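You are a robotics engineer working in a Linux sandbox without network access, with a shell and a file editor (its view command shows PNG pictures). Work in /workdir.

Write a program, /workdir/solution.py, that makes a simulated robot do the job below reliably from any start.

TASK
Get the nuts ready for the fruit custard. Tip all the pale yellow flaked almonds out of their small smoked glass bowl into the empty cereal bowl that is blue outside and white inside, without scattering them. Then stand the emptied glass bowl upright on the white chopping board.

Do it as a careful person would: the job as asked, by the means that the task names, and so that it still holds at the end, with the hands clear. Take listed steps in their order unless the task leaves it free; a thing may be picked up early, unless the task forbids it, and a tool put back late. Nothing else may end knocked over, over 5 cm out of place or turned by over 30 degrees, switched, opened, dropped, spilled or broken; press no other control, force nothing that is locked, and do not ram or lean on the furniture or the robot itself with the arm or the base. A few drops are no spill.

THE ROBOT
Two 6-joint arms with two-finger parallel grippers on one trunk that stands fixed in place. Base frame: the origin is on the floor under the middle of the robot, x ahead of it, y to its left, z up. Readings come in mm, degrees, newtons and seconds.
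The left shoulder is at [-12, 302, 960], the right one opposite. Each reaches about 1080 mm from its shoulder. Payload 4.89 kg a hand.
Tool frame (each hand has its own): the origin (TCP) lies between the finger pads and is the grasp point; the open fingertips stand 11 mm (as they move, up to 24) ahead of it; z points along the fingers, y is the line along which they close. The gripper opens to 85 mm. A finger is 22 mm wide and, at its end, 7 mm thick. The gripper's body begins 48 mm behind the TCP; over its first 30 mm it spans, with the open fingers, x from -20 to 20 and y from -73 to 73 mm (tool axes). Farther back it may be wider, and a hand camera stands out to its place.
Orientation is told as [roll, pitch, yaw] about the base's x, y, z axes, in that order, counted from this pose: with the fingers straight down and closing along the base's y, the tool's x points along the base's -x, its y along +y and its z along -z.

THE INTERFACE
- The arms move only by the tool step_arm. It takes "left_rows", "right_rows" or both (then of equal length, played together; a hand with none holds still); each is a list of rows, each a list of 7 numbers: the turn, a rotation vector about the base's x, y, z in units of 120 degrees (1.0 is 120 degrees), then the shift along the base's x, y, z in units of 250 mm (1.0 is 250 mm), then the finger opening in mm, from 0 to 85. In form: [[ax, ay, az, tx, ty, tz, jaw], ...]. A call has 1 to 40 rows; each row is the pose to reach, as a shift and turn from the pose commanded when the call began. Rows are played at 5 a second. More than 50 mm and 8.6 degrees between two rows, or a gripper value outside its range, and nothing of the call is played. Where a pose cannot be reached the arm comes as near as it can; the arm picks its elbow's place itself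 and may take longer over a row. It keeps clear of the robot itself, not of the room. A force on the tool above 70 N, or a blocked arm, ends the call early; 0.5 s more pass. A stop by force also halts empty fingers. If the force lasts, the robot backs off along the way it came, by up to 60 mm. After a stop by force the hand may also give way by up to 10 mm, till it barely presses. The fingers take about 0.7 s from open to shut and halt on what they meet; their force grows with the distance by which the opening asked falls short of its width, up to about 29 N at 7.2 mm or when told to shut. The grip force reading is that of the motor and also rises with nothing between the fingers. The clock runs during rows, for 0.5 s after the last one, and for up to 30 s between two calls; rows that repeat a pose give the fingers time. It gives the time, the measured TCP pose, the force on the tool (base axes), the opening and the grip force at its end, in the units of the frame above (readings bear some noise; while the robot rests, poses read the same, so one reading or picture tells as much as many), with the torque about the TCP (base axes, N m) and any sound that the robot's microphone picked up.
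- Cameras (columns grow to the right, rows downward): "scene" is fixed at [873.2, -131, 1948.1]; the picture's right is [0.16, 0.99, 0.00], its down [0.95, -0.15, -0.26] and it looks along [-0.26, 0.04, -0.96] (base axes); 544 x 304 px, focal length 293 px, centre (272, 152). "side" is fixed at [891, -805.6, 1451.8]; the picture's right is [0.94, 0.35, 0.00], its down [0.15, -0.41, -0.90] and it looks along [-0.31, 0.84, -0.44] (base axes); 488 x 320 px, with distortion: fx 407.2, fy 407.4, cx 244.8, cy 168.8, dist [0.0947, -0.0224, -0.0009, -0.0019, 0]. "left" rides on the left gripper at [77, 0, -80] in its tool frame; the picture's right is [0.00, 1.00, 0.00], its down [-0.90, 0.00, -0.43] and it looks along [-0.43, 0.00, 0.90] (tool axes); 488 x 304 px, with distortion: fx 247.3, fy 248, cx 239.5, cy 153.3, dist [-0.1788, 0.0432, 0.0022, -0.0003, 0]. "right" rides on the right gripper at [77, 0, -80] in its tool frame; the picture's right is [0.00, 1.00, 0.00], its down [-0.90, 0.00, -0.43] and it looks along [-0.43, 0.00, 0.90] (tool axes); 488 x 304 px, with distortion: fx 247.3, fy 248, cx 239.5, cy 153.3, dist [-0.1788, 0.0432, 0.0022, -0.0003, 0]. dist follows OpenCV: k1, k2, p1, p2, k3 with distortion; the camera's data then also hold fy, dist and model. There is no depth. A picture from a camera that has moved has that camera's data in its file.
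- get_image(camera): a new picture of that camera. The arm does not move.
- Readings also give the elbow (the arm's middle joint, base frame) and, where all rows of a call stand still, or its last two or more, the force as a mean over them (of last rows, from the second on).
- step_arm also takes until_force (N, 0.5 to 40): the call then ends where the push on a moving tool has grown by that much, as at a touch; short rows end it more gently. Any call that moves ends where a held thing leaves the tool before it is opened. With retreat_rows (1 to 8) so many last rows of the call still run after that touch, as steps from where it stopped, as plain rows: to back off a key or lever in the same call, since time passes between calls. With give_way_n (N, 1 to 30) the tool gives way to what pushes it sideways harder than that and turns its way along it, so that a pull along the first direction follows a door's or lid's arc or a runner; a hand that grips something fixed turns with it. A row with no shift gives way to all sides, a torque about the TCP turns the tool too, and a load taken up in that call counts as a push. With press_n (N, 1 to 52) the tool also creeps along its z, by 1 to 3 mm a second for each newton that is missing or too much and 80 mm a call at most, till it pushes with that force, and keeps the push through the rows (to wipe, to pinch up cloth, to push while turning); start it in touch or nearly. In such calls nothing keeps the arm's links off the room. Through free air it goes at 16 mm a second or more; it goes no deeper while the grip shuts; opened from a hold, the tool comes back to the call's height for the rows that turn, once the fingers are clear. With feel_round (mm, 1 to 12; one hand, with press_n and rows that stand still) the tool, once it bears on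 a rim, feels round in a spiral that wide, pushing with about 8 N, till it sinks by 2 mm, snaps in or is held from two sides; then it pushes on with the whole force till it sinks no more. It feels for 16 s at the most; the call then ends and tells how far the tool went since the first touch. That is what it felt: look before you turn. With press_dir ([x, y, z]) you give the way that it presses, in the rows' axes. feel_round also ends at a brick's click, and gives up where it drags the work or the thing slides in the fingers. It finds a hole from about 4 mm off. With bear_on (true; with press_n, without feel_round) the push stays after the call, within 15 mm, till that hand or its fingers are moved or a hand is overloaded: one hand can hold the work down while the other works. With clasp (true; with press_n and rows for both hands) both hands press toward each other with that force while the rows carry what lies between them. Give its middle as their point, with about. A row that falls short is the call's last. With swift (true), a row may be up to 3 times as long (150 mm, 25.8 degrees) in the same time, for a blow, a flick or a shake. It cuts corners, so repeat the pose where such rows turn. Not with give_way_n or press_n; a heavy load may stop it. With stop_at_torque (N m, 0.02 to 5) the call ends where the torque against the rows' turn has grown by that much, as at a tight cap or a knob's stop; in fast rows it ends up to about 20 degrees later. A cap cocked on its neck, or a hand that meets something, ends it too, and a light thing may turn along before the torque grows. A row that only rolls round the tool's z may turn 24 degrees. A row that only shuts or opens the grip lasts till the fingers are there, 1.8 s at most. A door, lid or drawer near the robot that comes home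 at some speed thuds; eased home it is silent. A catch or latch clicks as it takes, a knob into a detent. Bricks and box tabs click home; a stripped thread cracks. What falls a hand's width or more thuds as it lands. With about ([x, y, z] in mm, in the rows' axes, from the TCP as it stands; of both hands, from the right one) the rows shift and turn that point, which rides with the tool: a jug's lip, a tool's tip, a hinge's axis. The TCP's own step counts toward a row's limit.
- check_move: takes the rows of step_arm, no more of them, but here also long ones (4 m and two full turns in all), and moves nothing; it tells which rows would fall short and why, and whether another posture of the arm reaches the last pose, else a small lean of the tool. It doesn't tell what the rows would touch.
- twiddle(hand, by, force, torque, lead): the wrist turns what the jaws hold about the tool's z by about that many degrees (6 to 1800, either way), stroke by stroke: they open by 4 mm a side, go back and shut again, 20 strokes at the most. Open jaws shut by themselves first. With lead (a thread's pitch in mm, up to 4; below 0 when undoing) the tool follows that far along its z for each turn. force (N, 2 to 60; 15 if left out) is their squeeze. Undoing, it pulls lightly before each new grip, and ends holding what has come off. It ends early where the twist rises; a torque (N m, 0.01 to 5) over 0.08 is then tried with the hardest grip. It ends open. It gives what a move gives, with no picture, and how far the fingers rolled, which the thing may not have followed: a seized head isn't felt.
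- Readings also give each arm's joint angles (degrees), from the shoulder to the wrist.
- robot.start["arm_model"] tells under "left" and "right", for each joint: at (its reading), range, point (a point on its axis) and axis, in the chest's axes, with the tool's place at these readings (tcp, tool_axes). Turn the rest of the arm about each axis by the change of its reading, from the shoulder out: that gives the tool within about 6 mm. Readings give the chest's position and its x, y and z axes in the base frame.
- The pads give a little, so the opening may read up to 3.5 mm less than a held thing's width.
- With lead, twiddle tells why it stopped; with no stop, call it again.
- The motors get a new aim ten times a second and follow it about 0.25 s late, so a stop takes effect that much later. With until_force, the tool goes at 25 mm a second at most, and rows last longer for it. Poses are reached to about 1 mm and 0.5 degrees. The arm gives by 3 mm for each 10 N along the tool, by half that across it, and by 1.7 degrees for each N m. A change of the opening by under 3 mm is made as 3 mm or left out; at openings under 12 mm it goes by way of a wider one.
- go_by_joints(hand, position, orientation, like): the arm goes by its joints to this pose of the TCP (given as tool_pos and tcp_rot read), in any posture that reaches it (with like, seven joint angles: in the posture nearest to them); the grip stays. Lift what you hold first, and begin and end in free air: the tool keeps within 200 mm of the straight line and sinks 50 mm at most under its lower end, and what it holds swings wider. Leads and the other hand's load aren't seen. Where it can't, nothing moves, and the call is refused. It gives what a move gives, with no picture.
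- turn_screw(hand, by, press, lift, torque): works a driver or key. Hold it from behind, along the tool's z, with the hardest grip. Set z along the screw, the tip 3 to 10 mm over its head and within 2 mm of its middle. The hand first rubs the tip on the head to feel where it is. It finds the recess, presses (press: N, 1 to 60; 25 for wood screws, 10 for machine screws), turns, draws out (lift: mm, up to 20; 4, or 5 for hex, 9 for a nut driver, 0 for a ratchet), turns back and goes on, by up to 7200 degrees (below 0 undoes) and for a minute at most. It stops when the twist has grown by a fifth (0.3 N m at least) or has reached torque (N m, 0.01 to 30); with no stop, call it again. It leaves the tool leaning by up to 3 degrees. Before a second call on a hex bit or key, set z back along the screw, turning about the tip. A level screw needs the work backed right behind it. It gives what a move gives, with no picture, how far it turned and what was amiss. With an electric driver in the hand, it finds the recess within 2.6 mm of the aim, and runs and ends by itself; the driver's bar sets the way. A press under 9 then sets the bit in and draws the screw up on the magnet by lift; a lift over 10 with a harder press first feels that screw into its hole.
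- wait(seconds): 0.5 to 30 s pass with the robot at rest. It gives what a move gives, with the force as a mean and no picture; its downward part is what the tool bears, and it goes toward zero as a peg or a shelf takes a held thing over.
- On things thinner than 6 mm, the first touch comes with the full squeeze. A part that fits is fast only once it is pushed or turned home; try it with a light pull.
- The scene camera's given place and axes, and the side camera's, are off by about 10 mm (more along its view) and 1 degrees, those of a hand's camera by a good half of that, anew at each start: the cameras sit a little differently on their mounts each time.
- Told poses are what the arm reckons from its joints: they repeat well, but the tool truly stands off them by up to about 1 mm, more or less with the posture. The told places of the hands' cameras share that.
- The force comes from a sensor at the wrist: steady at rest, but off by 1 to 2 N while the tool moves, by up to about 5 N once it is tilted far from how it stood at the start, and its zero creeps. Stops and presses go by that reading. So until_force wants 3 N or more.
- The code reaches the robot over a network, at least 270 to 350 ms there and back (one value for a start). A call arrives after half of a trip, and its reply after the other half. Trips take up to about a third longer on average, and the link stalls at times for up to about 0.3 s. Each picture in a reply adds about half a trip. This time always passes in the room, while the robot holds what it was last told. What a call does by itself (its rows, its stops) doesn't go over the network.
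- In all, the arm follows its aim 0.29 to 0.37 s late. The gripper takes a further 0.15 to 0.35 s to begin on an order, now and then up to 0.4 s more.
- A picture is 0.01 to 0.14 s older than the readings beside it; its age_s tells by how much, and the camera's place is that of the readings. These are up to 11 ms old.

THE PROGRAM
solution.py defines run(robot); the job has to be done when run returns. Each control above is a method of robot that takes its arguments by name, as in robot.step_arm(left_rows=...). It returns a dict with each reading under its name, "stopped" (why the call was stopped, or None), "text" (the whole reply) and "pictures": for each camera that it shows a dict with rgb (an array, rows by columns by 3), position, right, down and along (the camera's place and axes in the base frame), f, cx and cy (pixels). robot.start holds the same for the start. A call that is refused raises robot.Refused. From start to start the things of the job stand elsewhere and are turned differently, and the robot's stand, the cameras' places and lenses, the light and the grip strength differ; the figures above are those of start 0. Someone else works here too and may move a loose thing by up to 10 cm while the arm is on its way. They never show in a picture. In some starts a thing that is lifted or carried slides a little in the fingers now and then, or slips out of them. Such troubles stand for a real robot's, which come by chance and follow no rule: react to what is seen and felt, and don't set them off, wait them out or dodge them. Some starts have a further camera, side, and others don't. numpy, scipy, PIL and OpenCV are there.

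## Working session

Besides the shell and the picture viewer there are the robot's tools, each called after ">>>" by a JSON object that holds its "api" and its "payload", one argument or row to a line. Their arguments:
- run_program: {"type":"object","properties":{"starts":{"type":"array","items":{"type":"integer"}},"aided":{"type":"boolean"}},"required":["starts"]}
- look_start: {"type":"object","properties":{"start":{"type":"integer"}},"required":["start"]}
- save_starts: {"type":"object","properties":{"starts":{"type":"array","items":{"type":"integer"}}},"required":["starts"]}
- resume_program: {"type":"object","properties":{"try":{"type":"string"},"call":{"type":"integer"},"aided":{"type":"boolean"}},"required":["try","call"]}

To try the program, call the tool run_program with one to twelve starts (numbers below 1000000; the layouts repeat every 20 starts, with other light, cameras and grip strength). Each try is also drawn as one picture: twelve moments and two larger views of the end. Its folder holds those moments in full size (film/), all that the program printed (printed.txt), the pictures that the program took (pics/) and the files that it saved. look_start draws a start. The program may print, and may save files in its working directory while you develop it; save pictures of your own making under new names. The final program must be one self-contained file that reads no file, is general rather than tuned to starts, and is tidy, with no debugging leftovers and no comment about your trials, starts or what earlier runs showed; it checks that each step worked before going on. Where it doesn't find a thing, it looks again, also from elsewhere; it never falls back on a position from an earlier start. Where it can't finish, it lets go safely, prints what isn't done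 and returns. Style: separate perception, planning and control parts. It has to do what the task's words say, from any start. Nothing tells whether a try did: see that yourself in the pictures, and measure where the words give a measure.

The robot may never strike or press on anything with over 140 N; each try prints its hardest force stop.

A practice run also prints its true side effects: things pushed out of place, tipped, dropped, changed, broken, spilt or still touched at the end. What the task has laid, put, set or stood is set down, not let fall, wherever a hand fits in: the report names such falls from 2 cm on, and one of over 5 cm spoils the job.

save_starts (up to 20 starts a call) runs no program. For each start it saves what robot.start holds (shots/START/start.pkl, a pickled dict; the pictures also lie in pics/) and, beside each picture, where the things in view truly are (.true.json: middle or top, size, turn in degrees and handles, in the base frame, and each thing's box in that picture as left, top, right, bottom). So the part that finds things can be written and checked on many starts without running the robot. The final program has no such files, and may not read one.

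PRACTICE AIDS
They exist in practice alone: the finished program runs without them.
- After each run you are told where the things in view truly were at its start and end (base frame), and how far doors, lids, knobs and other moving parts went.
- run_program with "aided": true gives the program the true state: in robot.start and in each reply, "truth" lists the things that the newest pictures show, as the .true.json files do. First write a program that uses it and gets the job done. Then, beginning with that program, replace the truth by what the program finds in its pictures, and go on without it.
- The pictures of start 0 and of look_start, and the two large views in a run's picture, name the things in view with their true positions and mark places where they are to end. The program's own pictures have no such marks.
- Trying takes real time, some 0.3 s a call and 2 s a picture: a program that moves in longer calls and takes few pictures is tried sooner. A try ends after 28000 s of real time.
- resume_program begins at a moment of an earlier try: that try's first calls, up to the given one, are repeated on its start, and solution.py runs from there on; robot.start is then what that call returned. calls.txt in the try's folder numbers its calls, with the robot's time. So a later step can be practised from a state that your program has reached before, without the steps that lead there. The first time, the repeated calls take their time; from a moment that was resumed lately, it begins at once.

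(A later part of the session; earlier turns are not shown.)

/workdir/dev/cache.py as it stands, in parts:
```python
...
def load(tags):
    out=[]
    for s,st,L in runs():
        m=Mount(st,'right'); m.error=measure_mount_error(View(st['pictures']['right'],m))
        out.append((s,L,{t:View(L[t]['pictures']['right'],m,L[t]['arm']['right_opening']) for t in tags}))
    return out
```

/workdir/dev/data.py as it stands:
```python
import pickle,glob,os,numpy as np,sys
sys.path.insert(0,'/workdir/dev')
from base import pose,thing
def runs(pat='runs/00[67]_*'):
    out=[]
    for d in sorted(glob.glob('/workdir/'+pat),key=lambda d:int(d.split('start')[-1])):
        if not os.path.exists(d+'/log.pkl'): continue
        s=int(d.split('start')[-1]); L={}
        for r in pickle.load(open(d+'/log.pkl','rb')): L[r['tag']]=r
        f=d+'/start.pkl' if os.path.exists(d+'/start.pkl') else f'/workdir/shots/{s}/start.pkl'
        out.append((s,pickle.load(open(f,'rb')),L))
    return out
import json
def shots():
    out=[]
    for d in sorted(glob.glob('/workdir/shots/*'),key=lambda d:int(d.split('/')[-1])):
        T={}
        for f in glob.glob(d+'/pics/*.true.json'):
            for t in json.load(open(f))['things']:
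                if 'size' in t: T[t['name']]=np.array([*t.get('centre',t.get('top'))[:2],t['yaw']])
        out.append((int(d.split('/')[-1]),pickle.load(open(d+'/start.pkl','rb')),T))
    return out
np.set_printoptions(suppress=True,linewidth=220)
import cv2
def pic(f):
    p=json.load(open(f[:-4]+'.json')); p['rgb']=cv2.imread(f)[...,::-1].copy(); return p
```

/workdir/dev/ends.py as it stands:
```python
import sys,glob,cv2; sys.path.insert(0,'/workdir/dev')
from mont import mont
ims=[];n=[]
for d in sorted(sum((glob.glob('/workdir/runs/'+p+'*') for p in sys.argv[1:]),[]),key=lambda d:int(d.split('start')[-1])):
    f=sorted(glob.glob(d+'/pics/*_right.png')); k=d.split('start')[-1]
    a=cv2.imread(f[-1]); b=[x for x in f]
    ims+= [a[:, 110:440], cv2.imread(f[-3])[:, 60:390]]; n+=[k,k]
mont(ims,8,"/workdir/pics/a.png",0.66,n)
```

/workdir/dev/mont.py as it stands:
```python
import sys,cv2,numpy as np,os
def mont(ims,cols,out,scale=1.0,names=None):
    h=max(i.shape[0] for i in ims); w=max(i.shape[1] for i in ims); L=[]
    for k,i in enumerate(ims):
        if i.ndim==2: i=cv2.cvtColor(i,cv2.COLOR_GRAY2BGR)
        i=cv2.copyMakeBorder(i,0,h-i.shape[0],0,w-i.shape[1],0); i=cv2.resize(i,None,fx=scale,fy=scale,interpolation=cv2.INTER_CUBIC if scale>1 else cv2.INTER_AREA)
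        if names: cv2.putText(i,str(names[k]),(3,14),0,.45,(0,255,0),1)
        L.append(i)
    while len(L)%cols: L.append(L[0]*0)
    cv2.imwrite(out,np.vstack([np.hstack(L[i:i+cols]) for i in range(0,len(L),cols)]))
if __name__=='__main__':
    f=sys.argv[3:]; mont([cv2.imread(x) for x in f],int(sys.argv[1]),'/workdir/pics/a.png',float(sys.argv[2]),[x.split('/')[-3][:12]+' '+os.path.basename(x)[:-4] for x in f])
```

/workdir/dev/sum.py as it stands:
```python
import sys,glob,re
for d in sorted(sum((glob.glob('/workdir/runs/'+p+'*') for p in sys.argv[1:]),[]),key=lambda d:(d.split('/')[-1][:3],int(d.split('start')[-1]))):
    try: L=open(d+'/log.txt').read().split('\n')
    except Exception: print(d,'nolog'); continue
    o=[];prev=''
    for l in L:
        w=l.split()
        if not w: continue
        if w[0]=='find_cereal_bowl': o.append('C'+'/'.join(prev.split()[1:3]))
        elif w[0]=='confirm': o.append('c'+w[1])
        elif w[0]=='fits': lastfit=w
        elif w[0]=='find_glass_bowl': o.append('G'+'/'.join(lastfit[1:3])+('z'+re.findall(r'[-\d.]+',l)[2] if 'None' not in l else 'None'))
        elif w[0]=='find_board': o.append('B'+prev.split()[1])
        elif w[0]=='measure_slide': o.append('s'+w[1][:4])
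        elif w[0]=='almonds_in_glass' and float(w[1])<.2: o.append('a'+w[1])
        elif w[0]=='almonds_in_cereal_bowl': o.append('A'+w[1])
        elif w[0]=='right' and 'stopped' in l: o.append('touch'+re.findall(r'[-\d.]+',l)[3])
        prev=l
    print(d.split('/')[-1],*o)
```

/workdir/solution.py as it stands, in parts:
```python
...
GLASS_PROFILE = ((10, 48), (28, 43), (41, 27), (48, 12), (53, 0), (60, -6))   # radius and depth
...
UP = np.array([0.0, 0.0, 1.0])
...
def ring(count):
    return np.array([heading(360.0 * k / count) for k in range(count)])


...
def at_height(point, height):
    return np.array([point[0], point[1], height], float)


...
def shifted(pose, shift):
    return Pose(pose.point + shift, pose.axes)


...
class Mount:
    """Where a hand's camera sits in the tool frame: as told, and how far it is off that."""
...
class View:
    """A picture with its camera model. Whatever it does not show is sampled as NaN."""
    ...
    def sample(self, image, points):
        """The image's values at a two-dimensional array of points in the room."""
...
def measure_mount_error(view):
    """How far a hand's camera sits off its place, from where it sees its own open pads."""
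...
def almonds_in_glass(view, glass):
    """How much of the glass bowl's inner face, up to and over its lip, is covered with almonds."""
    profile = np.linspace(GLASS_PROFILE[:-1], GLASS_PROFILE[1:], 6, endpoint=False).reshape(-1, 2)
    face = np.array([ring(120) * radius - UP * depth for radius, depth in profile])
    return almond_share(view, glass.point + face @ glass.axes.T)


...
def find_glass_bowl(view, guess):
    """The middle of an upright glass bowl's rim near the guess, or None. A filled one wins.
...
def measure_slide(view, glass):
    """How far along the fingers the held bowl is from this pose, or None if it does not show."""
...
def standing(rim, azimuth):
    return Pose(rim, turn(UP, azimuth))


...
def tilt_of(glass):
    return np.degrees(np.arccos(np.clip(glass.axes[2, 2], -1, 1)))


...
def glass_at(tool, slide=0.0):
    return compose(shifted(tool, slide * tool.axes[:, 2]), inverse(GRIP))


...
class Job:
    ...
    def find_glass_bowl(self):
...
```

View /workdir/pics/a.png

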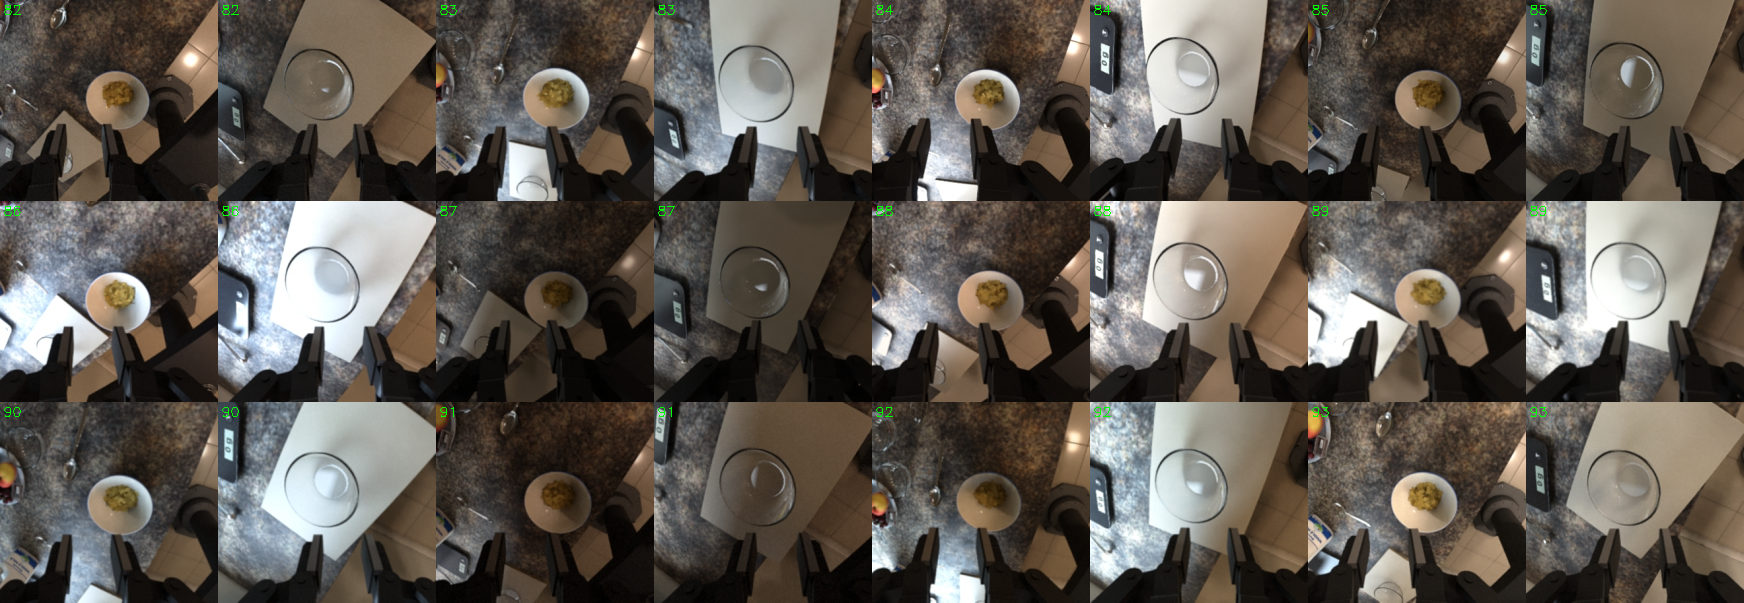

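View /workdir/pics/b.png

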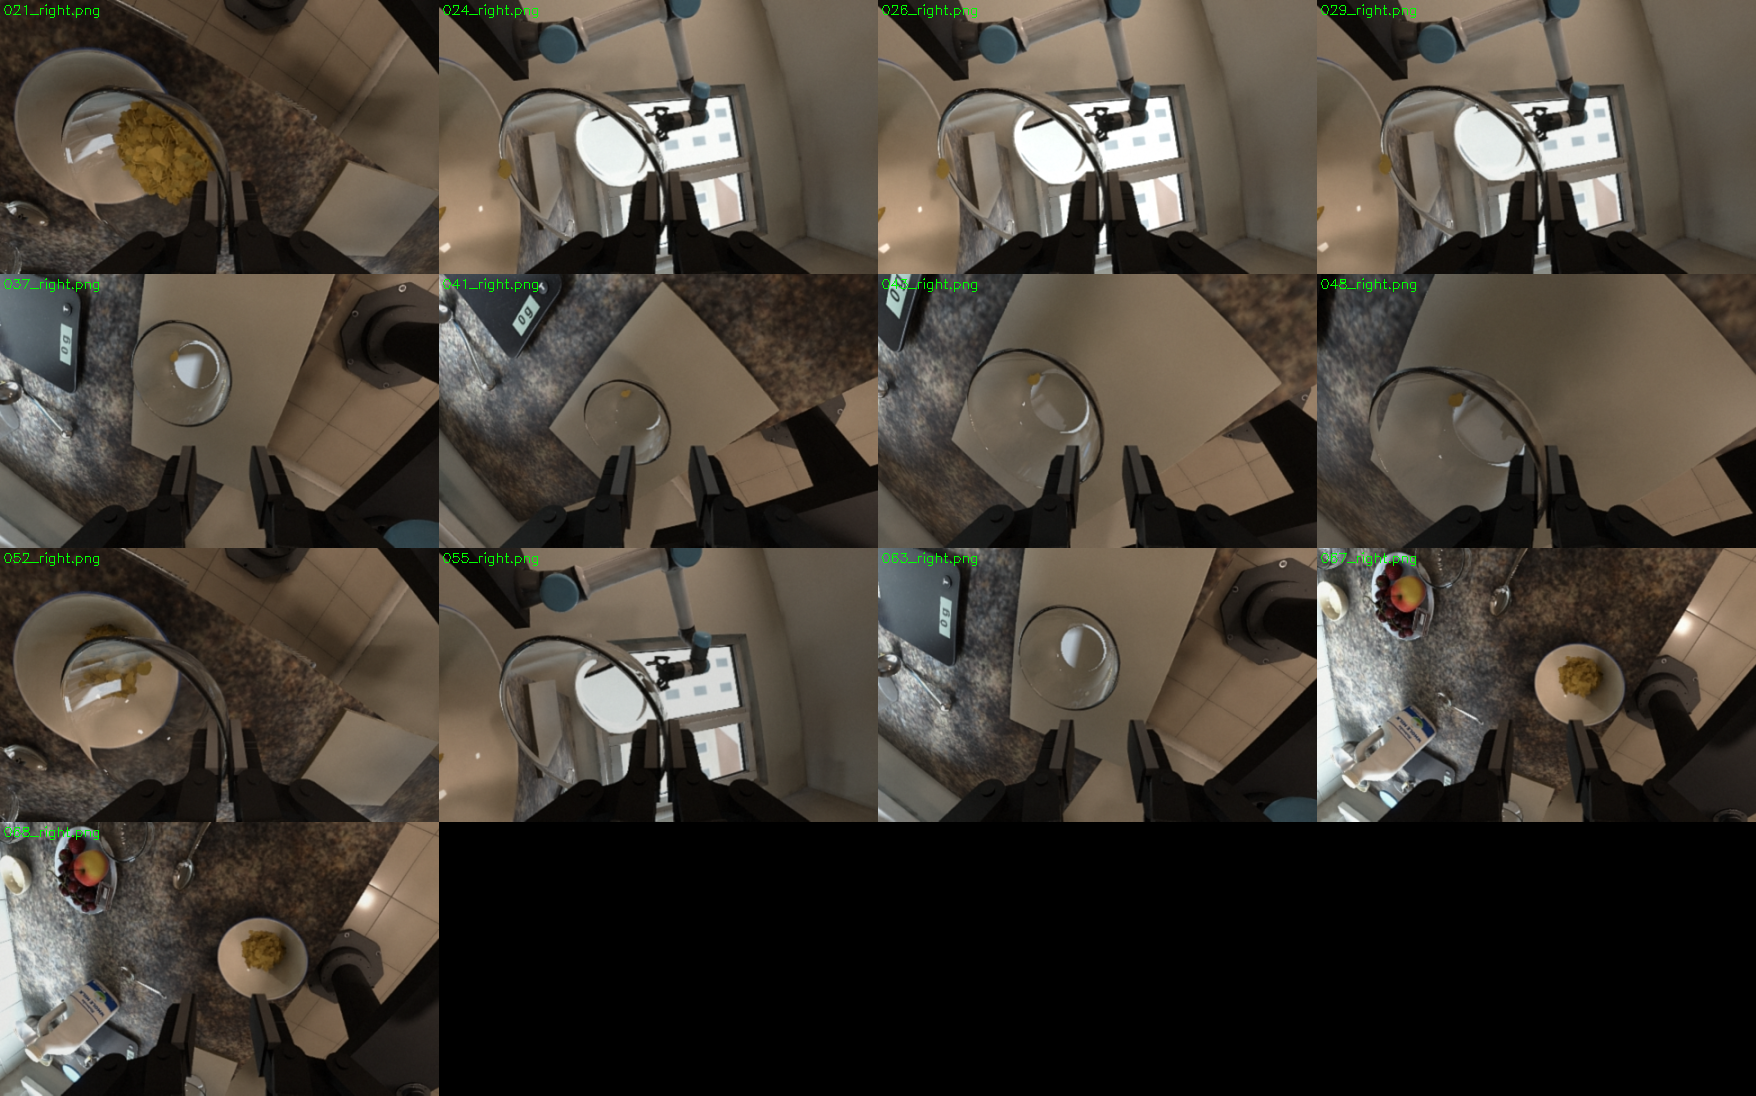

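```bash
cd /workdir && cat dev/lib.py | head -5; cat > dev/t25.py <<'E'
import sys; sys.path.insert(0,'/workdir/dev')
from data import *
exec(open('/workdir/solution.py').read())
ST=pickle.load(open('/workdir/shots/0/start.pkl','rb'))
for d in sorted(sum((glob.glob('/workdir/runs/'+p+'*') for p in sys.argv[1:]),[]),key=lambda d:int(d.split('start')[-1])):
    fs=sorted(glob.glob(d+'/pics/*_right.png')); m=Mount(ST,'right'); m.error=measure_mount_error(View(pic(fs[0]),m))
    o=[];s0=None
    for f in fs[5:-3]:
        v=View(pic(f),m,4.0); g=glass_at(v.tool); s=measure_slide(v,g); t=tilt_of(g)
        if s is None: o.append('-'); continue
        if s0 is None or t<5: s0=s
        sl=max(s-s0,0)
        o.append('t%d:s%.0f'%(t,s-s0)+(':a%.4f'%almonds_in_glass(v,glass_at(v.tool,sl)) if t>100 else ''))
    print(d.split('/')[-1],*o)
E
python3 dev/t25.py 028
```

```text
import glob
exec(''.join(open(f).read() for f in sorted(glob.glob('/workdir/dev/part[0-9]_*.py'))))
028_start82 t0:s0 t24:s-1 t124:s-2:a0.0000
028_start83 t0:s0 t25:s-0 t123:s-2:a0.0000
028_start84 t0:s0 t24:s7 t123:s6:a0.0000
028_start85 t0:s0 t24:s9 t124:s9:a0.0066 t123:s11:a0.0065 t123:s16:a0.0054 - - - t0:s0 t24:s9 t123:s12:a0.0000
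028_start86 t0:s0 t24:s0 t123:s0:a0.0000
028_start87 t0:s0 t25:s8 t123:s17:a0.0000
028_start88 t0:s0 t25:s0 t123:s-0:a0.0000
028_start89 t0:s0 t24:s-2 t123:s-2:a0.0000
028_start90 t0:s0 t24:s-1 t123:s-2:a0.0000
028_start91 t0:s0 t24:s-2 t124:s-2:a0.0000
028_start92 t0:s0 t24:s-1 t124:s-0:a0.0000
028_start93 t0:s0 t25:s0 t123:s6:a0.0000
```

```bash
cd /workdir && python3 dev/sum.py 011 012 013 014 015 016 017 025 026 027 2>/dev/null | sed -E 's/ [BCGAac][0-9.]+(\/[0-9.]+)?(z[0-9.]+|None)?//g' | awk '{m=0; for(i=2;i<=NF;i++){ if($i~/^touch/){v=substr($i,6)+0; if(v>964) m=1}; if($i~/^s/){v=substr($i,2)+0; if(v>5.5) m=1}}; if(m) print; else n++} END{print n" others"}'
```

```text
011_start40 s0.62 s3.87 s3.75 s6.00 touch964.0
011_start41 s1.87 s-0.2 s5.37 s9.50 touch967.1
011_start42 s-3.2 s7.50 s13.0 s18.6 touch976.9
011_start45 s-4.0 s4.25 s3.12 s16.3 touch974.1
011_start46 s2.25 s9.12 s17.6 s31.7 touch983.0
011_start49 s0.50 s7.87 s7.62 s8.37 touch959.9
012_start54 s1.75 s14.3 s13.6 touch968.1
012_start55 s0.87 s4.75 s12.1 touch967.7
014_start0 s-0.3 s-0.8 s-1.2 s-1.2 touch958.1 s-2.2 touch964.6
015_start0 s-0.3 s-0.8 touch946.3 s-0.3 s0.37 s0.50 s0.37 s0.25 touch962.6 s-0.1 s0.37 s4.12 touch980.5 touch980.8
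015_start11 s-0.1 s0.00 touch949.8 s-0.2 s15.8 s2.00 s15.8 s16.7 s21.7 s18.6 touch1018.3
016_start2 s-3.6 s-3.3 s9.75 touch1077.0 touch994.2 touch994.4 touch994.4
016_start13 s1.50 s1.62 s0.00 s9.00 s11.8 touch974.8 s17.2 touch980.6
017_start62 s0.00 s1.62 s6.62 touch976.1
017_start65 s0.62 s-0.2 s-1.5 touch969.4 touch969.4
017_start68 s2.00 s2.37 s4.37 touch967.6
025_start61 s-0.2 s5.25 s6.62 s12.0 touch969.1
025_start68 s2.50 s5.25 s6.62 touch968.4
025_start74 s0.00 s1.62 s1.37 s8.00 touch969.2
025_start75 s-1.0 s3.12 s2.12 touch965.2
025_start78 s2.25 s0.87 s1.00 touch964.7
025_start80 s-1.3 s4.00 s7.25 touch972.1
026_start2 s-2.6 s0.50 touch950.2 s-0.2 s7.25 s6.00 touch965.0 s9.00 touch965.2
026_start9 s0.00 s-0.3 touch951.0 s-1.2 s-0.3 s-0.2 touch969.5 touch969.2 s9.00 touch972.5
026_start11 s0.50 s3.37 touch953.7 s4.00 s3.12 s2.75 touch967.1 s7.00 touch970.8
026_start13 s0.87 s1.00 touch948.0 s0.50 s0.25 s-0.5 touch965.9 s9.00 touch974.7
026_start16 s2.12 s6.75 touch951.9 s2.50 s6.62 s15.5 touch976.1 s22.1 touch976.6
027_start3 s1.00 s0.37 s3.00 touch949.2 s1.75 s2.25 s8.00 touch964.1
027_start7 s-1.1 s-0.7 s-2.1 touch946.2 s0.12 s4.00 s8.37 touch970.7
35 others
```

>>> {"api": "run_program", "payload": {
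  "starts": [94,95,96,97,98,99,200,201,1002,1003,1004,1005]
}}

```text
start 94: the program ran to its end; ended at 91 s after 28 calls; force stops 0; side effects: none; picture: runs/029_start94/film.png
truly, at the start (base frame, mm): smoked glass bowl middle [889.0, -108.0, 926.0], turned -90.0 degrees; cereal bowl middle [611.0, -360.0, 934.0], turned 1.0 degrees; chopping board top [553.0, 139.0, 912.0], turned -97.0 degrees; chopping board middle [553.0, 139.0, 906.0], turned -97.0 degrees
truly, at the end (base frame, mm): smoked glass bowl middle [554.0, 133.0, 938.0], turned -87.0 degrees; cereal bowl middle [611.0, -360.0, 934.0], turned 1.0 degrees; chopping board top [553.0, 139.0, 912.0], turned -97.0 degrees; spoon middle [732.0, -365.0, 909.0], turned 85.0 degrees; fluted glass bowl middle [859.0, -343.0, 928.0], turned -90.0 degrees; whisk middle [775.0, -630.0, 927.0], turned 86.0 degrees; fluted glass bowl middle [900.0, -475.0, 928.0], turned -83.0 degrees
truly, parts that move: top counter drawer slides from 0 (shut) to 475 (open) mm: 0 at the start, 0 to 0 on the way, 0 at the end; kitchen scale tare button slides from 0 (shut) to 2 (open) mm: -0 at the start, -0 to -0 on the way, -0 at the end
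Done: the almonds are in the cereal bowl and the glass bowl stands on the board.

start 95: the program ran to its end; ended at 91 s after 28 calls; force stops 0; side effects: none; picture: runs/029_start95/film.png
truly, at the start (base frame, mm): smoked glass bowl middle [839.0, -109.0, 926.0], turned -90.0 degrees; cereal bowl middle [521.0, -225.0, 934.0], turned -142.0 degrees; chopping board top [506.0, 133.0, 912.0], turned 83.0 degrees; chopping board middle [506.0, 133.0, 906.0], turned 83.0 degrees
truly, at the end (base frame, mm): smoked glass bowl middle [498.0, 141.0, 938.0], turned -85.0 degrees; cereal bowl middle [521.0, -225.0, 934.0], turned -142.0 degrees; chopping board top [506.0, 133.0, 912.0], turned 83.0 degrees; spoon middle [682.0, -365.0, 909.0], turned 85.0 degrees; fluted glass bowl middle [809.0, -344.0, 928.0], turned -90.0 degrees; saffron box lid middle [847.0, -199.0, 930.0], turned -92.0 degrees; saffron box middle [846.0, -198.0, 925.0], turned -92.0 degrees; apple middle [880.0, -253.0, 944.0], turned -90.0 degrees
truly, parts that move: top counter drawer slides from 0 (shut) to 475 (open) mm: 0 at the start, 0 to 0 on the way, 0 at the end; kitchen scale tare button slides from 0 (shut) to 2 (open) mm: -0 at the start, -0 to -0 on the way, -0 at the end
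Done: the almonds are in the cereal bowl and the glass bowl stands on the board.

start 96: the program ran to its end; ended at 92 s after 28 calls; force stops 0; side effects: none; picture: runs/029_start96/film.png
truly, at the start (base frame, mm): smoked glass bowl middle [889.0, -109.0, 926.0], turned -90.0 degrees; cereal bowl middle [541.0, -294.0, 934.0], turned 50.0 degrees; chopping board top [575.0, 120.0, 912.0], turned -90.0 degrees; chopping board middle [575.0, 120.0, 906.0], turned -90.0 degrees
truly, at the end (base frame, mm): smoked glass bowl middle [574.0, 119.0, 938.0], turned -94.0 degrees; cereal bowl middle [541.0, -294.0, 934.0], turned 50.0 degrees; chopping board top [575.0, 120.0, 912.0], turned -90.0 degrees; spoon middle [732.0, -365.0, 909.0], turned 85.0 degrees; fluted glass bowl middle [859.0, -344.0, 928.0], turned -90.0 degrees
truly, parts that move: top counter drawer slides from 0 (shut) to 475 (open) mm: 0 at the start, 0 to 0 on the way, 0 at the end; kitchen scale tare button slides from 0 (shut) to 2 (open) mm: -0 at the start, -0 to -0 on the way, -0 at the end
Done: the almonds are in the cereal bowl and the glass bowl stands on the board.

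start 97: the program ran to its end; ended at 88 s after 28 calls; force stops 0; side effects: none; picture: runs/029_start97/film.png
truly, at the start (base frame, mm): smoked glass bowl middle [889.0, -109.0, 926.0], turned -90.0 degrees; cereal bowl middle [572.0, -174.0, 934.0], turned 86.0 degrees; chopping board top [575.0, 120.0, 912.0], turned -90.0 degrees; chopping board middle [575.0, 120.0, 906.0], turned -90.0 degrees
truly, at the end (base frame, mm): smoked glass bowl middle [570.0, 123.0, 938.0], turned -92.0 degrees; cereal bowl middle [572.0, -174.0, 934.0], turned 86.0 degrees; chopping board top [575.0, 120.0, 912.0], turned -90.0 degrees; spoon middle [732.0, -365.0, 909.0], turned 85.0 degrees; fluted glass bowl middle [859.0, -344.0, 928.0], turned -90.0 degrees; saffron box lid middle [897.0, -199.0, 930.0], turned -92.0 degrees; saffron box middle [896.0, -198.0, 925.0], turned -92.0 degrees; apple middle [930.0, -253.0, 944.0], turned -90.0 degrees; teaspoon middle [768.0, -15.0, 907.0], turned -10.0 degrees
truly, parts that move: top counter drawer slides from 0 (shut) to 475 (open) mm: 0 at the start, 0 to 0 on the way, 0 at the end; kitchen scale tare button slides from 0 (shut) to 2 (open) mm: -0 at the start, -0 to -0 on the way, -0 at the end
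Done: the almonds are in the cereal bowl and the glass bowl stands on the board.

start 98: the program ran to its end; ended at 90 s after 28 calls; force stops 0; side effects: none; picture: runs/029_start98/film.png
truly, at the start (base frame, mm): smoked glass bowl middle [839.0, -109.0, 926.0], turned -90.0 degrees; cereal bowl middle [528.0, -259.0, 934.0], turned 134.0 degrees; chopping board top [509.0, 63.0, 912.0], turned 98.0 degrees; chopping board middle [509.0, 63.0, 906.0], turned 98.0 degrees
truly, at the end (base frame, mm): smoked glass bowl middle [510.0, 70.0, 938.0], turned -90.0 degrees; cereal bowl middle [528.0, -259.0, 934.0], turned 134.0 degrees; chopping board top [509.0, 63.0, 912.0], turned 98.0 degrees; spoon middle [682.0, -365.0, 909.0], turned 85.0 degrees; fluted glass bowl middle [809.0, -344.0, 928.0], turned -90.0 degrees; saffron box lid middle [847.0, -199.0, 930.0], turned -92.0 degrees; fluted glass bowl middle [850.0, -475.0, 928.0], turned -83.0 degrees; apple middle [880.0, -253.0, 944.0], turned -90.0 degrees; saffron box middle [846.0, -198.0, 925.0], turned -92.0 degrees
truly, parts that move: top counter drawer slides from 0 (shut) to 475 (open) mm: 0 at the start, 0 to 0 on the way, 0 at the end; kitchen scale tare button slides from 0 (shut) to 2 (open) mm: -0 at the start, -0 to -0 on the way, -0 at the end
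Done: the almonds are in the cereal bowl and the glass bowl stands on the board.

start 99: the program ran to its end; ended at 88 s after 28 calls; force stops 0; side effects: none; picture: runs/029_start99/film.png
truly, at the start (base frame, mm): smoked glass bowl middle [889.0, -158.0, 926.0], turned -90.0 degrees; cereal bowl middle [565.0, -308.0, 934.0], turned 102.0 degrees; chopping board top [554.0, 179.0, 912.0], turned 114.0 degrees; chopping board middle [554.0, 179.0, 906.0], turned 114.0 degrees
truly, at the end (base frame, mm): smoked glass bowl middle [554.0, 178.0, 938.0], turned -82.0 degrees; cereal bowl middle [565.0, -308.0, 934.0], turned 101.0 degrees; chopping board top [554.0, 179.0, 912.0], turned 114.0 degrees; spoon middle [732.0, -415.0, 909.0], turned 85.0 degrees; fluted glass bowl middle [859.0, -393.0, 928.0], turned -90.0 degrees
truly, parts that move: top counter drawer slides from 0 (shut) to 475 (open) mm: 0 at the start, 0 to 0 on the way, 0 at the end; kitchen scale tare button slides from 0 (shut) to 2 (open) mm: -0 at the start, -0 to -0 on the way, -0 at the end
Done: the almonds are in the cereal bowl and the glass bowl stands on the board.

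start 200: the program ran to its end; ended at 90 s after 29 calls; force stops 0; side effects: none; picture: runs/029_start200/film.png
truly, at the start (base frame, mm): smoked glass bowl middle [939.0, -109.0, 926.0], turned -90.0 degrees; cereal bowl middle [573.0, -250.0, 934.0], turned 153.0 degrees; chopping board top [587.0, 99.0, 912.0], turned -79.0 degrees; chopping board middle [587.0, 99.0, 906.0], turned -79.0 degrees
truly, at the end (base frame, mm): smoked glass bowl middle [593.0, 97.0, 938.0], turned -97.0 degrees; cereal bowl middle [573.0, -250.0, 934.0], turned 153.0 degrees; chopping board top [587.0, 99.0, 912.0], turned -79.0 degrees; spoon middle [782.0, -365.0, 909.0], turned 85.0 degrees; fluted glass bowl middle [909.0, -344.0, 928.0], turned -90.0 degrees
truly, parts that move: top counter drawer slides from 0 (shut) to 475 (open) mm: 0 at the start, 0 to 0 on the way, 0 at the end; kitchen scale tare button slides from 0 (shut) to 2 (open) mm: -0 at the start, -0 to -0 on the way, -0 at the end
Done: the almonds are in the cereal bowl and the glass bowl stands on the board.

start 201: the program ran to its end; ended at 89 s after 28 calls; force stops 0; side effects: none; picture: runs/029_start201/film.png
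truly, at the start (base frame, mm): smoked glass bowl middle [889.0, -158.0, 926.0], turned -90.0 degrees; cereal bowl middle [552.0, -189.0, 934.0], turned -75.0 degrees; chopping board top [545.0, 97.0, 912.0], turned -105.0 degrees; chopping board middle [545.0, 97.0, 906.0], turned -105.0 degrees
truly, at the end (base frame, mm): smoked glass bowl middle [544.0, 97.0, 938.0], turned -86.0 degrees; cereal bowl middle [552.0, -189.0, 934.0], turned -75.0 degrees; chopping board top [545.0, 97.0, 912.0], turned -105.0 degrees; spoon middle [732.0, -415.0, 909.0], turned 85.0 degrees; fluted glass bowl middle [859.0, -393.0, 928.0], turned -90.0 degrees; teaspoon middle [768.0, -65.0, 907.0], turned -10.0 degrees; saffron box lid middle [897.0, -249.0, 930.0], turned -92.0 degrees; saffron box middle [896.0, -248.0, 925.0], turned -92.0 degrees
truly, parts that move: top counter drawer slides from 0 (shut) to 475 (open) mm: 0 at the start, 0 to 0 on the way, 0 at the end; kitchen scale tare button slides from 0 (shut) to 2 (open) mm: -0 at the start, -0 to -0 on the way, -0 at the end
Done: the almonds are in the cereal bowl and the glass bowl stands on the board.

start 1002: the program ran to its end; ended at 90 s after 28 calls; force stops 0; side effects: none; picture: runs/029_start1002/film.png
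truly, at the start (base frame, mm): smoked glass bowl middle [839.0, -109.0, 926.0], turned -90.0 degrees; cereal bowl middle [457.0, -213.0, 934.0], turned 160.0 degrees; chopping board top [499.0, 96.0, 912.0], turned 78.0 degrees; chopping board middle [499.0, 96.0, 906.0], turned 78.0 degrees
truly, at the end (base frame, mm): smoked glass bowl middle [488.0, 101.0, 938.0], turned -90.0 degrees; cereal bowl middle [457.0, -213.0, 934.0], turned 160.0 degrees; chopping board top [499.0, 96.0, 912.0], turned 78.0 degrees; spoon middle [682.0, -365.0, 909.0], turned 85.0 degrees; fluted glass bowl middle [809.0, -344.0, 928.0], turned -90.0 degrees
truly, parts that move: top counter drawer slides from 0 (shut) to 475 (open) mm: 0 at the start, 0 to 0 on the way, 0 at the end; kitchen scale tare button slides from 0 (shut) to 2 (open) mm: -0 at the start, -0 to -0 on the way, -0 at the end
Done: the almonds are in the cereal bowl and the glass bowl stands on the board.

start 1003: the program ran to its end; ended at 90 s after 28 calls; force stops 0; side effects: none; picture: runs/029_start1003/film.png
truly, at the start (base frame, mm): smoked glass bowl middle [889.0, -108.0, 926.0], turned -90.0 degrees; cereal bowl middle [575.0, -307.0, 934.0], turned 137.0 degrees; chopping board top [540.0, 35.0, 912.0], turned -78.0 degrees; chopping board middle [540.0, 35.0, 906.0], turned -78.0 degrees; lid middle [888.0, 118.0, 1139.0], turned -24.0 degrees; kitchen scale tare button middle [758.0, 239.0, 919.0], slid to -0.0 (shut 0.0, open 2.0)
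truly, at the end (base frame, mm): smoked glass bowl middle [540.0, 36.0, 938.0], turned -98.0 degrees; cereal bowl middle [575.0, -307.0, 934.0], turned 137.0 degrees; chopping board top [540.0, 35.0, 912.0], turned -79.0 degrees; spoon middle [732.0, -365.0, 909.0], turned 85.0 degrees; fluted glass bowl middle [859.0, -343.0, 928.0], turned -90.0 degrees; fluted glass bowl middle [900.0, -475.0, 928.0], turned -83.0 degrees
truly, parts that move: kitchen scale tare button slides from 0 (shut) to 2 (open) mm: -0 at the start, -0 to -0 on the way, -0 at the end; top counter drawer slides from 0 (shut) to 475 (open) mm: 0 at the start, 0 to 0 on the way, 0 at the end
Done: the almonds are in the cereal bowl and the glass bowl stands on the board.

start 1004: the program ran to its end; ended at 93 s after 28 calls; force stops 0; side effects: none; picture: runs/029_start1004/film.png
truly, at the start (base frame, mm): smoked glass bowl middle [889.0, -159.0, 926.0], turned -90.0 degrees; cereal bowl middle [589.0, -342.0, 934.0], turned -6.0 degrees; chopping board top [562.0, 186.0, 912.0], turned -70.0 degrees; chopping board middle [562.0, 186.0, 906.0], turned -70.0 degrees
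truly, at the end (base frame, mm): smoked glass bowl middle [569.0, 185.0, 938.0], turned -91.0 degrees; cereal bowl middle [589.0, -342.0, 934.0], turned -6.0 degrees; chopping board top [562.0, 186.0, 912.0], turned -70.0 degrees; spoon middle [732.0, -415.0, 909.0], turned 85.0 degrees; fluted glass bowl middle [859.0, -394.0, 928.0], turned -90.0 degrees; fluted glass bowl middle [900.0, -525.0, 928.0], turned -83.0 degrees
truly, parts that move: top counter drawer slides from 0 (shut) to 475 (open) mm: 0 at the start, 0 to 0 on the way, 0 at the end; kitchen scale tare button slides from 0 (shut) to 2 (open) mm: -0 at the start, -0 to -0 on the way, -0 at the end
Done: the almonds are in the cereal bowl and the glass bowl stands on the board.

start 1005: the program ran to its end; ended at 90 s after 28 calls; force stops 0; side effects: none; picture: runs/029_start1005/film.png
truly, at the start (base frame, mm): smoked glass bowl middle [889.0, -108.0, 926.0], turned -90.0 degrees; cereal bowl middle [545.0, -237.0, 934.0], turned -132.0 degrees; chopping board top [533.0, 242.0, 912.0], turned 100.0 degrees
truly, at the end (base frame, mm): smoked glass bowl middle [533.0, 239.0, 938.0], turned -86.0 degrees; cereal bowl middle [545.0, -237.0, 934.0], turned -132.0 degrees; chopping board top [533.0, 242.0, 912.0], turned 100.0 degrees; spoon middle [732.0, -365.0, 909.0], turned 85.0 degrees; fluted glass bowl middle [859.0, -343.0, 928.0], turned -90.0 degrees; chopping board middle [533.0, 242.0, 906.0], turned 100.0 degrees
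truly, parts that move: top counter drawer slides from 0 (shut) to 475 (open) mm: 0 at the start, 0 to 0 on the way, 0 at the end; kitchen scale tare button slides from 0 (shut) to 2 (open) mm: -0 at the start, -0 to -0 on the way, -0 at the end
Done: the almonds are in the cereal bowl and the glass bowl stands on the board.
```

```bash
cd /workdir && python3 dev/t25.py 029; python3 dev/ends.py 029
```

```text
029_start94 t0:s0 t24:s-1 t124:s-2:a0.0000
029_start95 t0:s0 t24:s-1 t124:s-2:a0.0000
029_start96 t0:s0 t24:s-1 t123:s6:a0.0000
029_start97 t0:s0 t24:s3 t124:s10:a0.0000
029_start98 t0:s0 t24:s-1 t123:s-2:a0.0000
029_start99 t0:s0 t25:s-2 t124:s-2:a0.0000
029_start200 t0:s0 t25:s6 t123:s6:a0.0000
029_start201 t0:s0 t25:s0 t123:s0:a0.0000
029_start1002 t0:s0 t25:s6 t124:s9:a0.0000
029_start1003 t0:s0 t24:s17 t124:s17:a0.0000
029_start1004 t0:s0 t25:s1 t124:s2:a0.0000
029_start1005 t0:s0 t24:s2 t123:s4:a0.0000
```

View /workdir/pics/a.png

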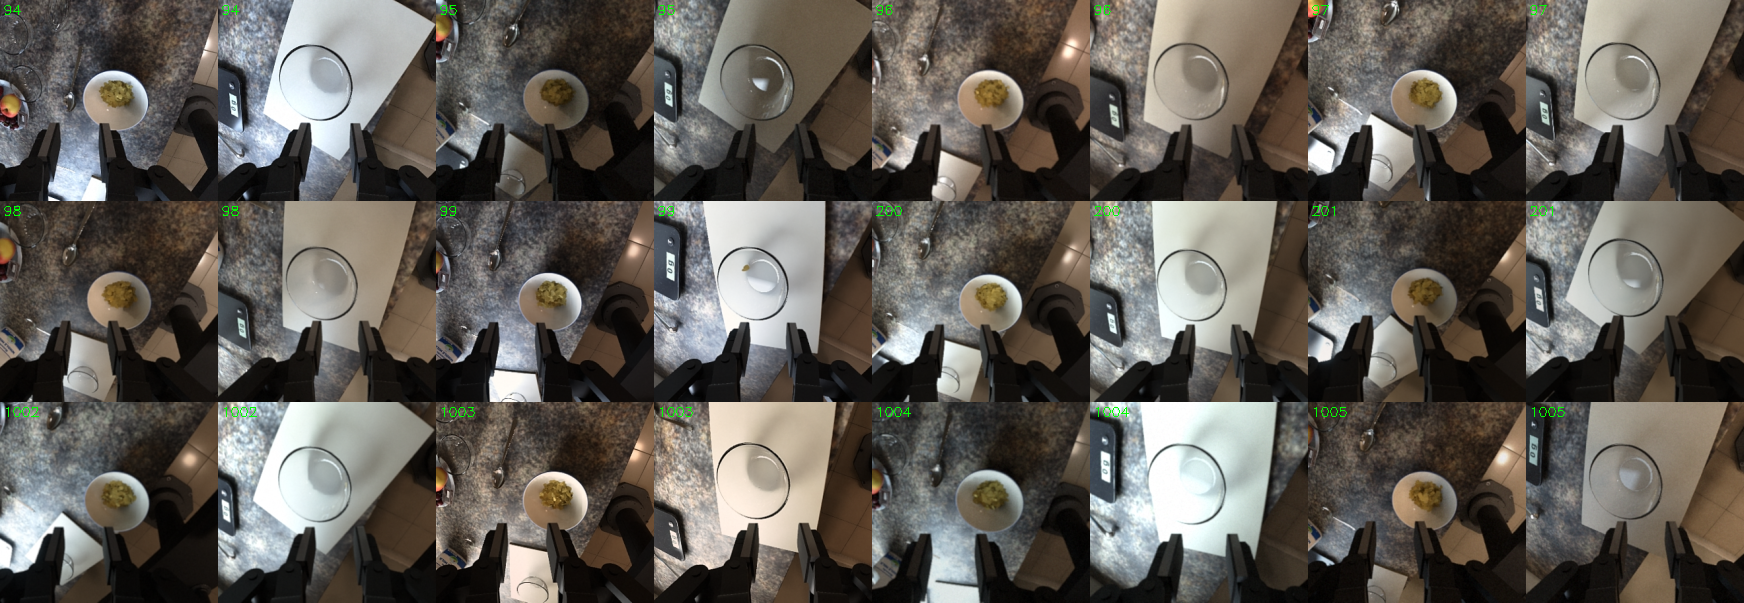

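View /workdir/runs/029_start200/film.png

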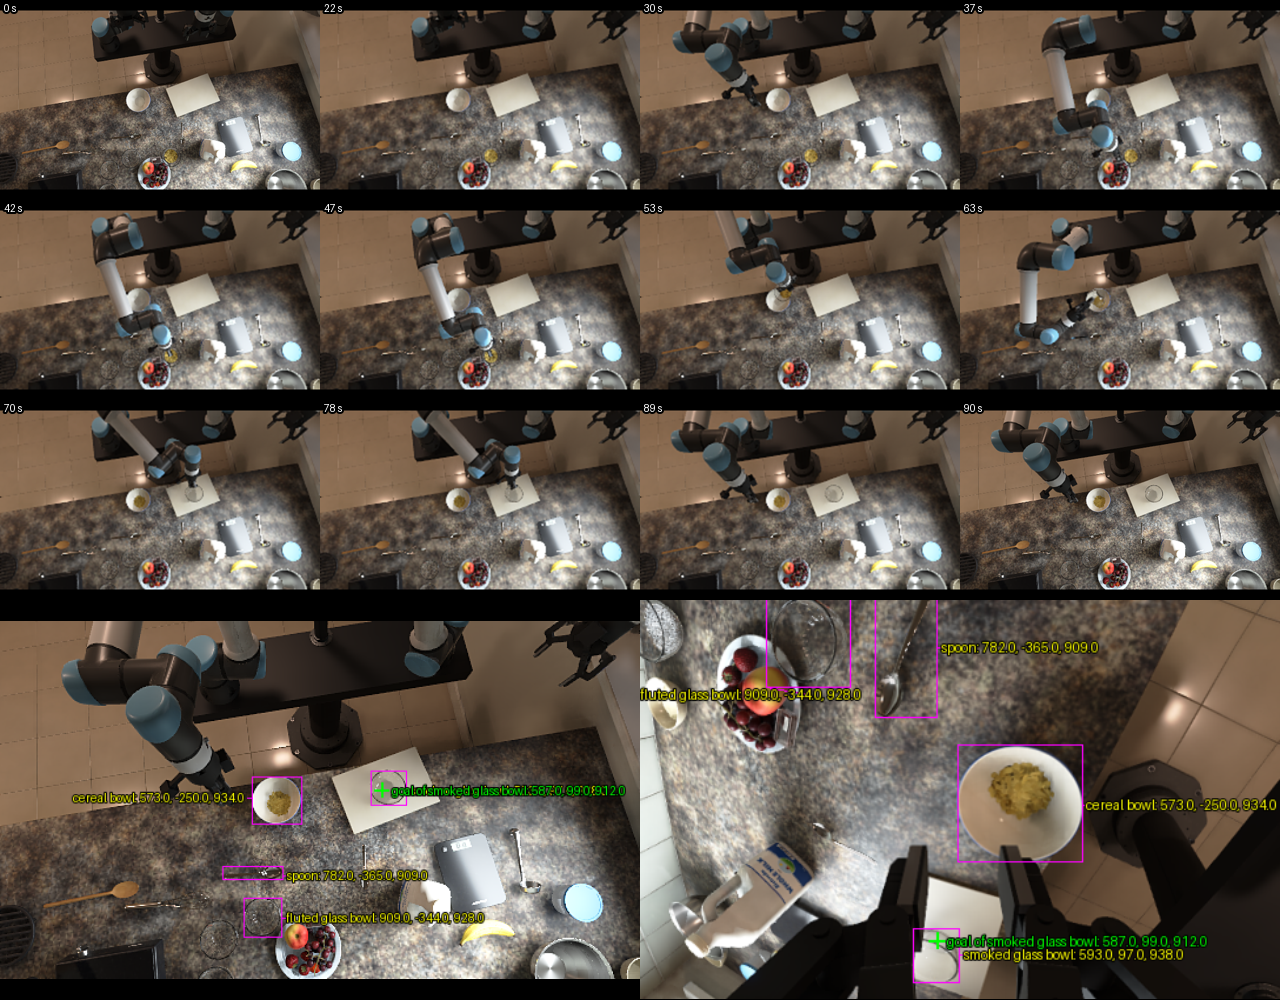

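```bash
cd /workdir && cat > dev/t26.py <<'E'
import sys; sys.path.insert(0,'/workdir/dev')
from data import *
from mont import mont
exec(open('/workdir/solution.py').read())
ST=pickle.load(open('/workdir/shots/0/start.pkl','rb'))
d='/workdir/runs/029_start99'
fs=sorted(glob.glob(d+'/pics/*_right.png')); m=Mount(ST,'right'); m.error=measure_mount_error(View(pic(fs[0]),m))
ims=[]
for f,op,box in ((fs[-4],4,(20,60,280,290)),(fs[-3],30,(100,30,360,260))):
    v=View(pic(f),m,op); a=cv2.imread(f)
    y=np.nan_to_num(v.yellow); print(f,y.max(),(y>.45).sum(),(y>.35).sum(),(y>.25).sum())
    b=cv2.applyColorMap((y.clip(0,.8)/.8*255).astype(np.uint8),cv2.COLORMAP_JET)
    ims+=[x[box[1]:box[3],box[0]:box[2]] for x in (a,b)]
mont(ims,4,'/workdir/pics/b.png',1.6)
E
python3 dev/t26.py
```

```text
/workdir/runs/029_start99/pics/024_right.png 0.14095621 0 0 0
/workdir/runs/029_start99/pics/032_right.png 0.42570716 0 32 70
```

View /workdir/pics/b.png

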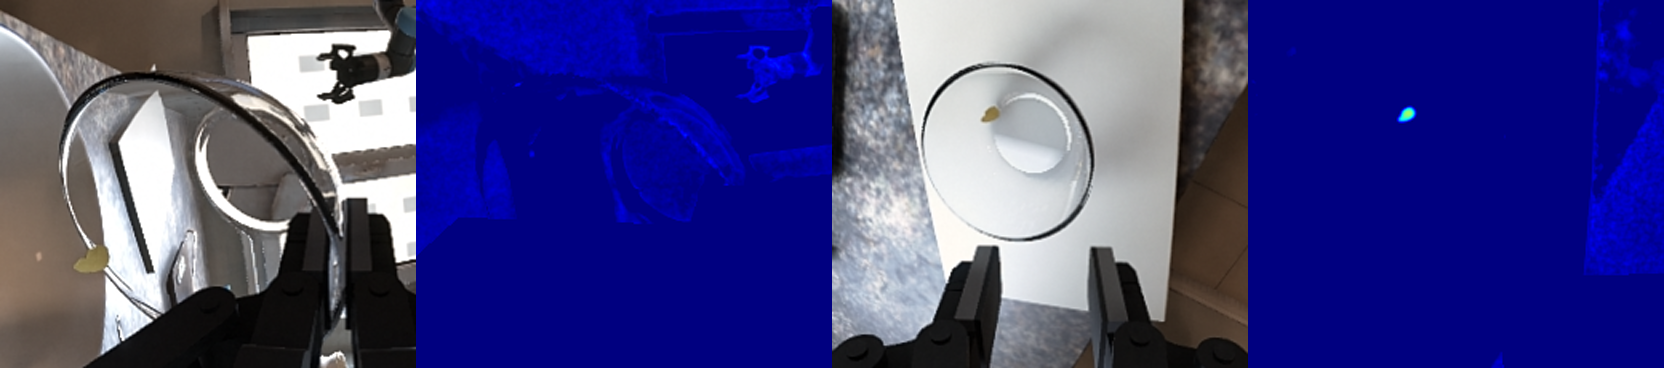

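```bash
cd /workdir && cat > dev/t27.py <<'E'
import sys; sys.path.insert(0,'/workdir/dev')
from data import *
exec(open('/workdir/solution.py').read())
cv2.setNumThreads(1)
ST=pickle.load(open('/workdir/shots/0/start.pkl','rb'))
profile = np.linspace(GLASS_PROFILE[:-1], GLASS_PROFILE[1:], 6, endpoint=False).reshape(-1, 2)
face = np.array([ring(120) * radius - UP * depth for radius, depth in profile])
def top(f,v,g):
    y=View(pic(f)).yellow; s=np.sort(np.nan_to_num(v.sample(y,g.point+face@g.axes.T)).ravel())[::-1]; return s[3]
def one(d):
    fs=sorted(glob.glob(d+'/pics/*_right.png')); m=Mount(ST,'right'); m.error=measure_mount_error(View(pic(fs[0]),m))
    P=[];B=None
    for f in fs[5:-3]:
        v=View(pic(f),m,4.0); g=glass_at(v.tool)
        if tilt_of(g)>100:
            s=measure_slide(v,g); P.append(top(f,v,glass_at(v.tool,max(s or 0,0))))
    f=fs[-3]; v=View(pic(f),m,30); t=v.tool; guess=glass_at(t).point; guess=at_height(glass_at(shifted(t,45*t.axes[:,2])).point,963)
    rim=find_glass_bowl(v,guess)
    if rim is not None: B=top(f,v,standing(rim,0))
    return d.split('/')[-1],P,B
from multiprocessing import Pool
ds=[d for p in ('011','012','013','014','017','025','026','027','028','029') for d in sorted(glob.glob('/workdir/runs/'+p+'*')) if '012_start51' not in d]
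R=Pool(8).map(one,ds)
print('pour',*sorted('%.2f'%p for r in R for p in r[1]))
print('board',*sorted('%.2f'%r[2] for r in R if r[2] is not None), sum(r[2] is None for r in R))
for n,P,B in R:
    if max(P+[B or 0])>.17: print(n,np.round(P,2),B and round(float(B),2))
E
python3 dev/t27.py
```

```text
pour 0.12 0.12 0.13 0.13 0.14 0.14 0.14 0.14 0.14 0.14 0.15 0.15 0.15 0.15 0.15 0.16 0.16 0.16 0.16 0.16 0.17 0.17 0.17 0.17 0.17 0.17 0.17 0.17 0.18 0.18 0.18 0.19 0.19 0.19 0.19 0.19 0.20 0.20 0.20 0.20 0.20 0.20 0.20 0.21 0.21 0.21 0.21 0.21 0.21 0.21 0.22 0.22 0.22 0.22 0.22 0.22 0.22 0.22 0.22 0.23 0.23 0.23 0.23 0.24 0.24 0.24 0.24 0.25 0.25 0.26 0.27 0.27 0.28 0.31 0.32 0.32 0.35 0.39 0.46 0.52 0.53 0.53 0.54 0.54 0.56 0.56 0.60
board -0.00 -0.01 -0.02 -0.02 -0.04 -0.04 -0.05 -0.05 -0.05 -0.05 -0.06 -0.06 0.01 0.01 0.03 0.03 0.04 0.04 0.04 0.05 0.05 0.05 0.05 0.06 0.06 0.06 0.07 0.07 0.07 0.07 0.08 0.09 0.09 0.10 0.11 0.11 0.11 0.12 0.12 0.12 0.12 0.12 0.12 0.13 0.13 0.13 0.13 0.13 0.13 0.14 0.14 0.14 0.14 0.14 0.14 0.14 0.15 0.15 0.15 0.16 0.16 0.16 0.17 0.17 0.17 0.17 0.18 0.18 0.18 0.18 0.18 0.18 0.19 0.19 0.19 0.19 0.23 0.39 0.42 0.45 0.47 0.56 0
011_start40 [0.2] 0.05
011_start41 [0.28] -0.02
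011_start42 [0.35] 0.19
011_start45 [0.2] 0.14
011_start46 [0.24] 0.09
011_start47 [0.21] 0.12
011_start48 [0.21] 0.03
011_start50 [0.17] 0.11
012_start52 [0.25] 0.14
012_start53 [0.19] -0.01
012_start54 [0.19] 0.01
012_start56 [0.21] 0.17
012_start57 [0.24] 0.18
012_start58 [0.17] 0.07
012_start59 [0.24] 0.13
013_start51 [0.2] 0.15
013_start71 [0.27] 0.12
014_start0 [0.22] 0.19
014_start12 [0.32] 0.18
014_start18 [0.52] 0.45
017_start60 [0.22] -0.04
017_start61 [0.54] 0.56
017_start62 [0.14] 0.18
017_start64 [0.23] 0.19
017_start65 [0.31] 0.13
017_start66 [0.17] 0.04
017_start67 [0.23] 0.18
017_start68 [0.56] 0.47
017_start72 [0.53] 0.42
017_start73 [0.32] 0.17
025_start61 [0.6  0.21] 0.06
025_start68 [0.21] 0.18
025_start72 [0.18] 0.13
025_start74 [0.46 0.17] -0.06
025_start75 [0.22] 0.13
025_start77 [0.19] 0.16
025_start78 [0.21] 0.16
025_start79 [0.17] 0.05
025_start80 [0.27] 0.06
025_start81 [0.17] 0.05
026_start13 [0.21] 0.09
026_start16 [0.2] 0.04
026_start2 [0.2] 0.14
026_start9 [0.19] 0.01
027_start10 [0.23] 0.23
027_start3 [0.22] -0.05
028_start82 [0.17] 0.17
028_start85 [0.54 0.53 0.56 0.2 ] 0.17
028_start87 [0.2] 0.16
028_start91 [0.22] 0.18
028_start92 [0.24] 0.11
028_start93 [0.22] 0.15
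029_start1002 [0.22] 0.03
029_start1003 [0.26] 0.14
029_start1004 [0.19] -0.05
029_start1005 [0.23] 0.13
029_start201 [0.25] 0.12
029_start95 [0.22] 0.19
029_start96 [0.22] 0.14
029_start97 [0.18] 0.13
029_start98 [0.18] 0.12
029_start99 [0.39] 0.39
```

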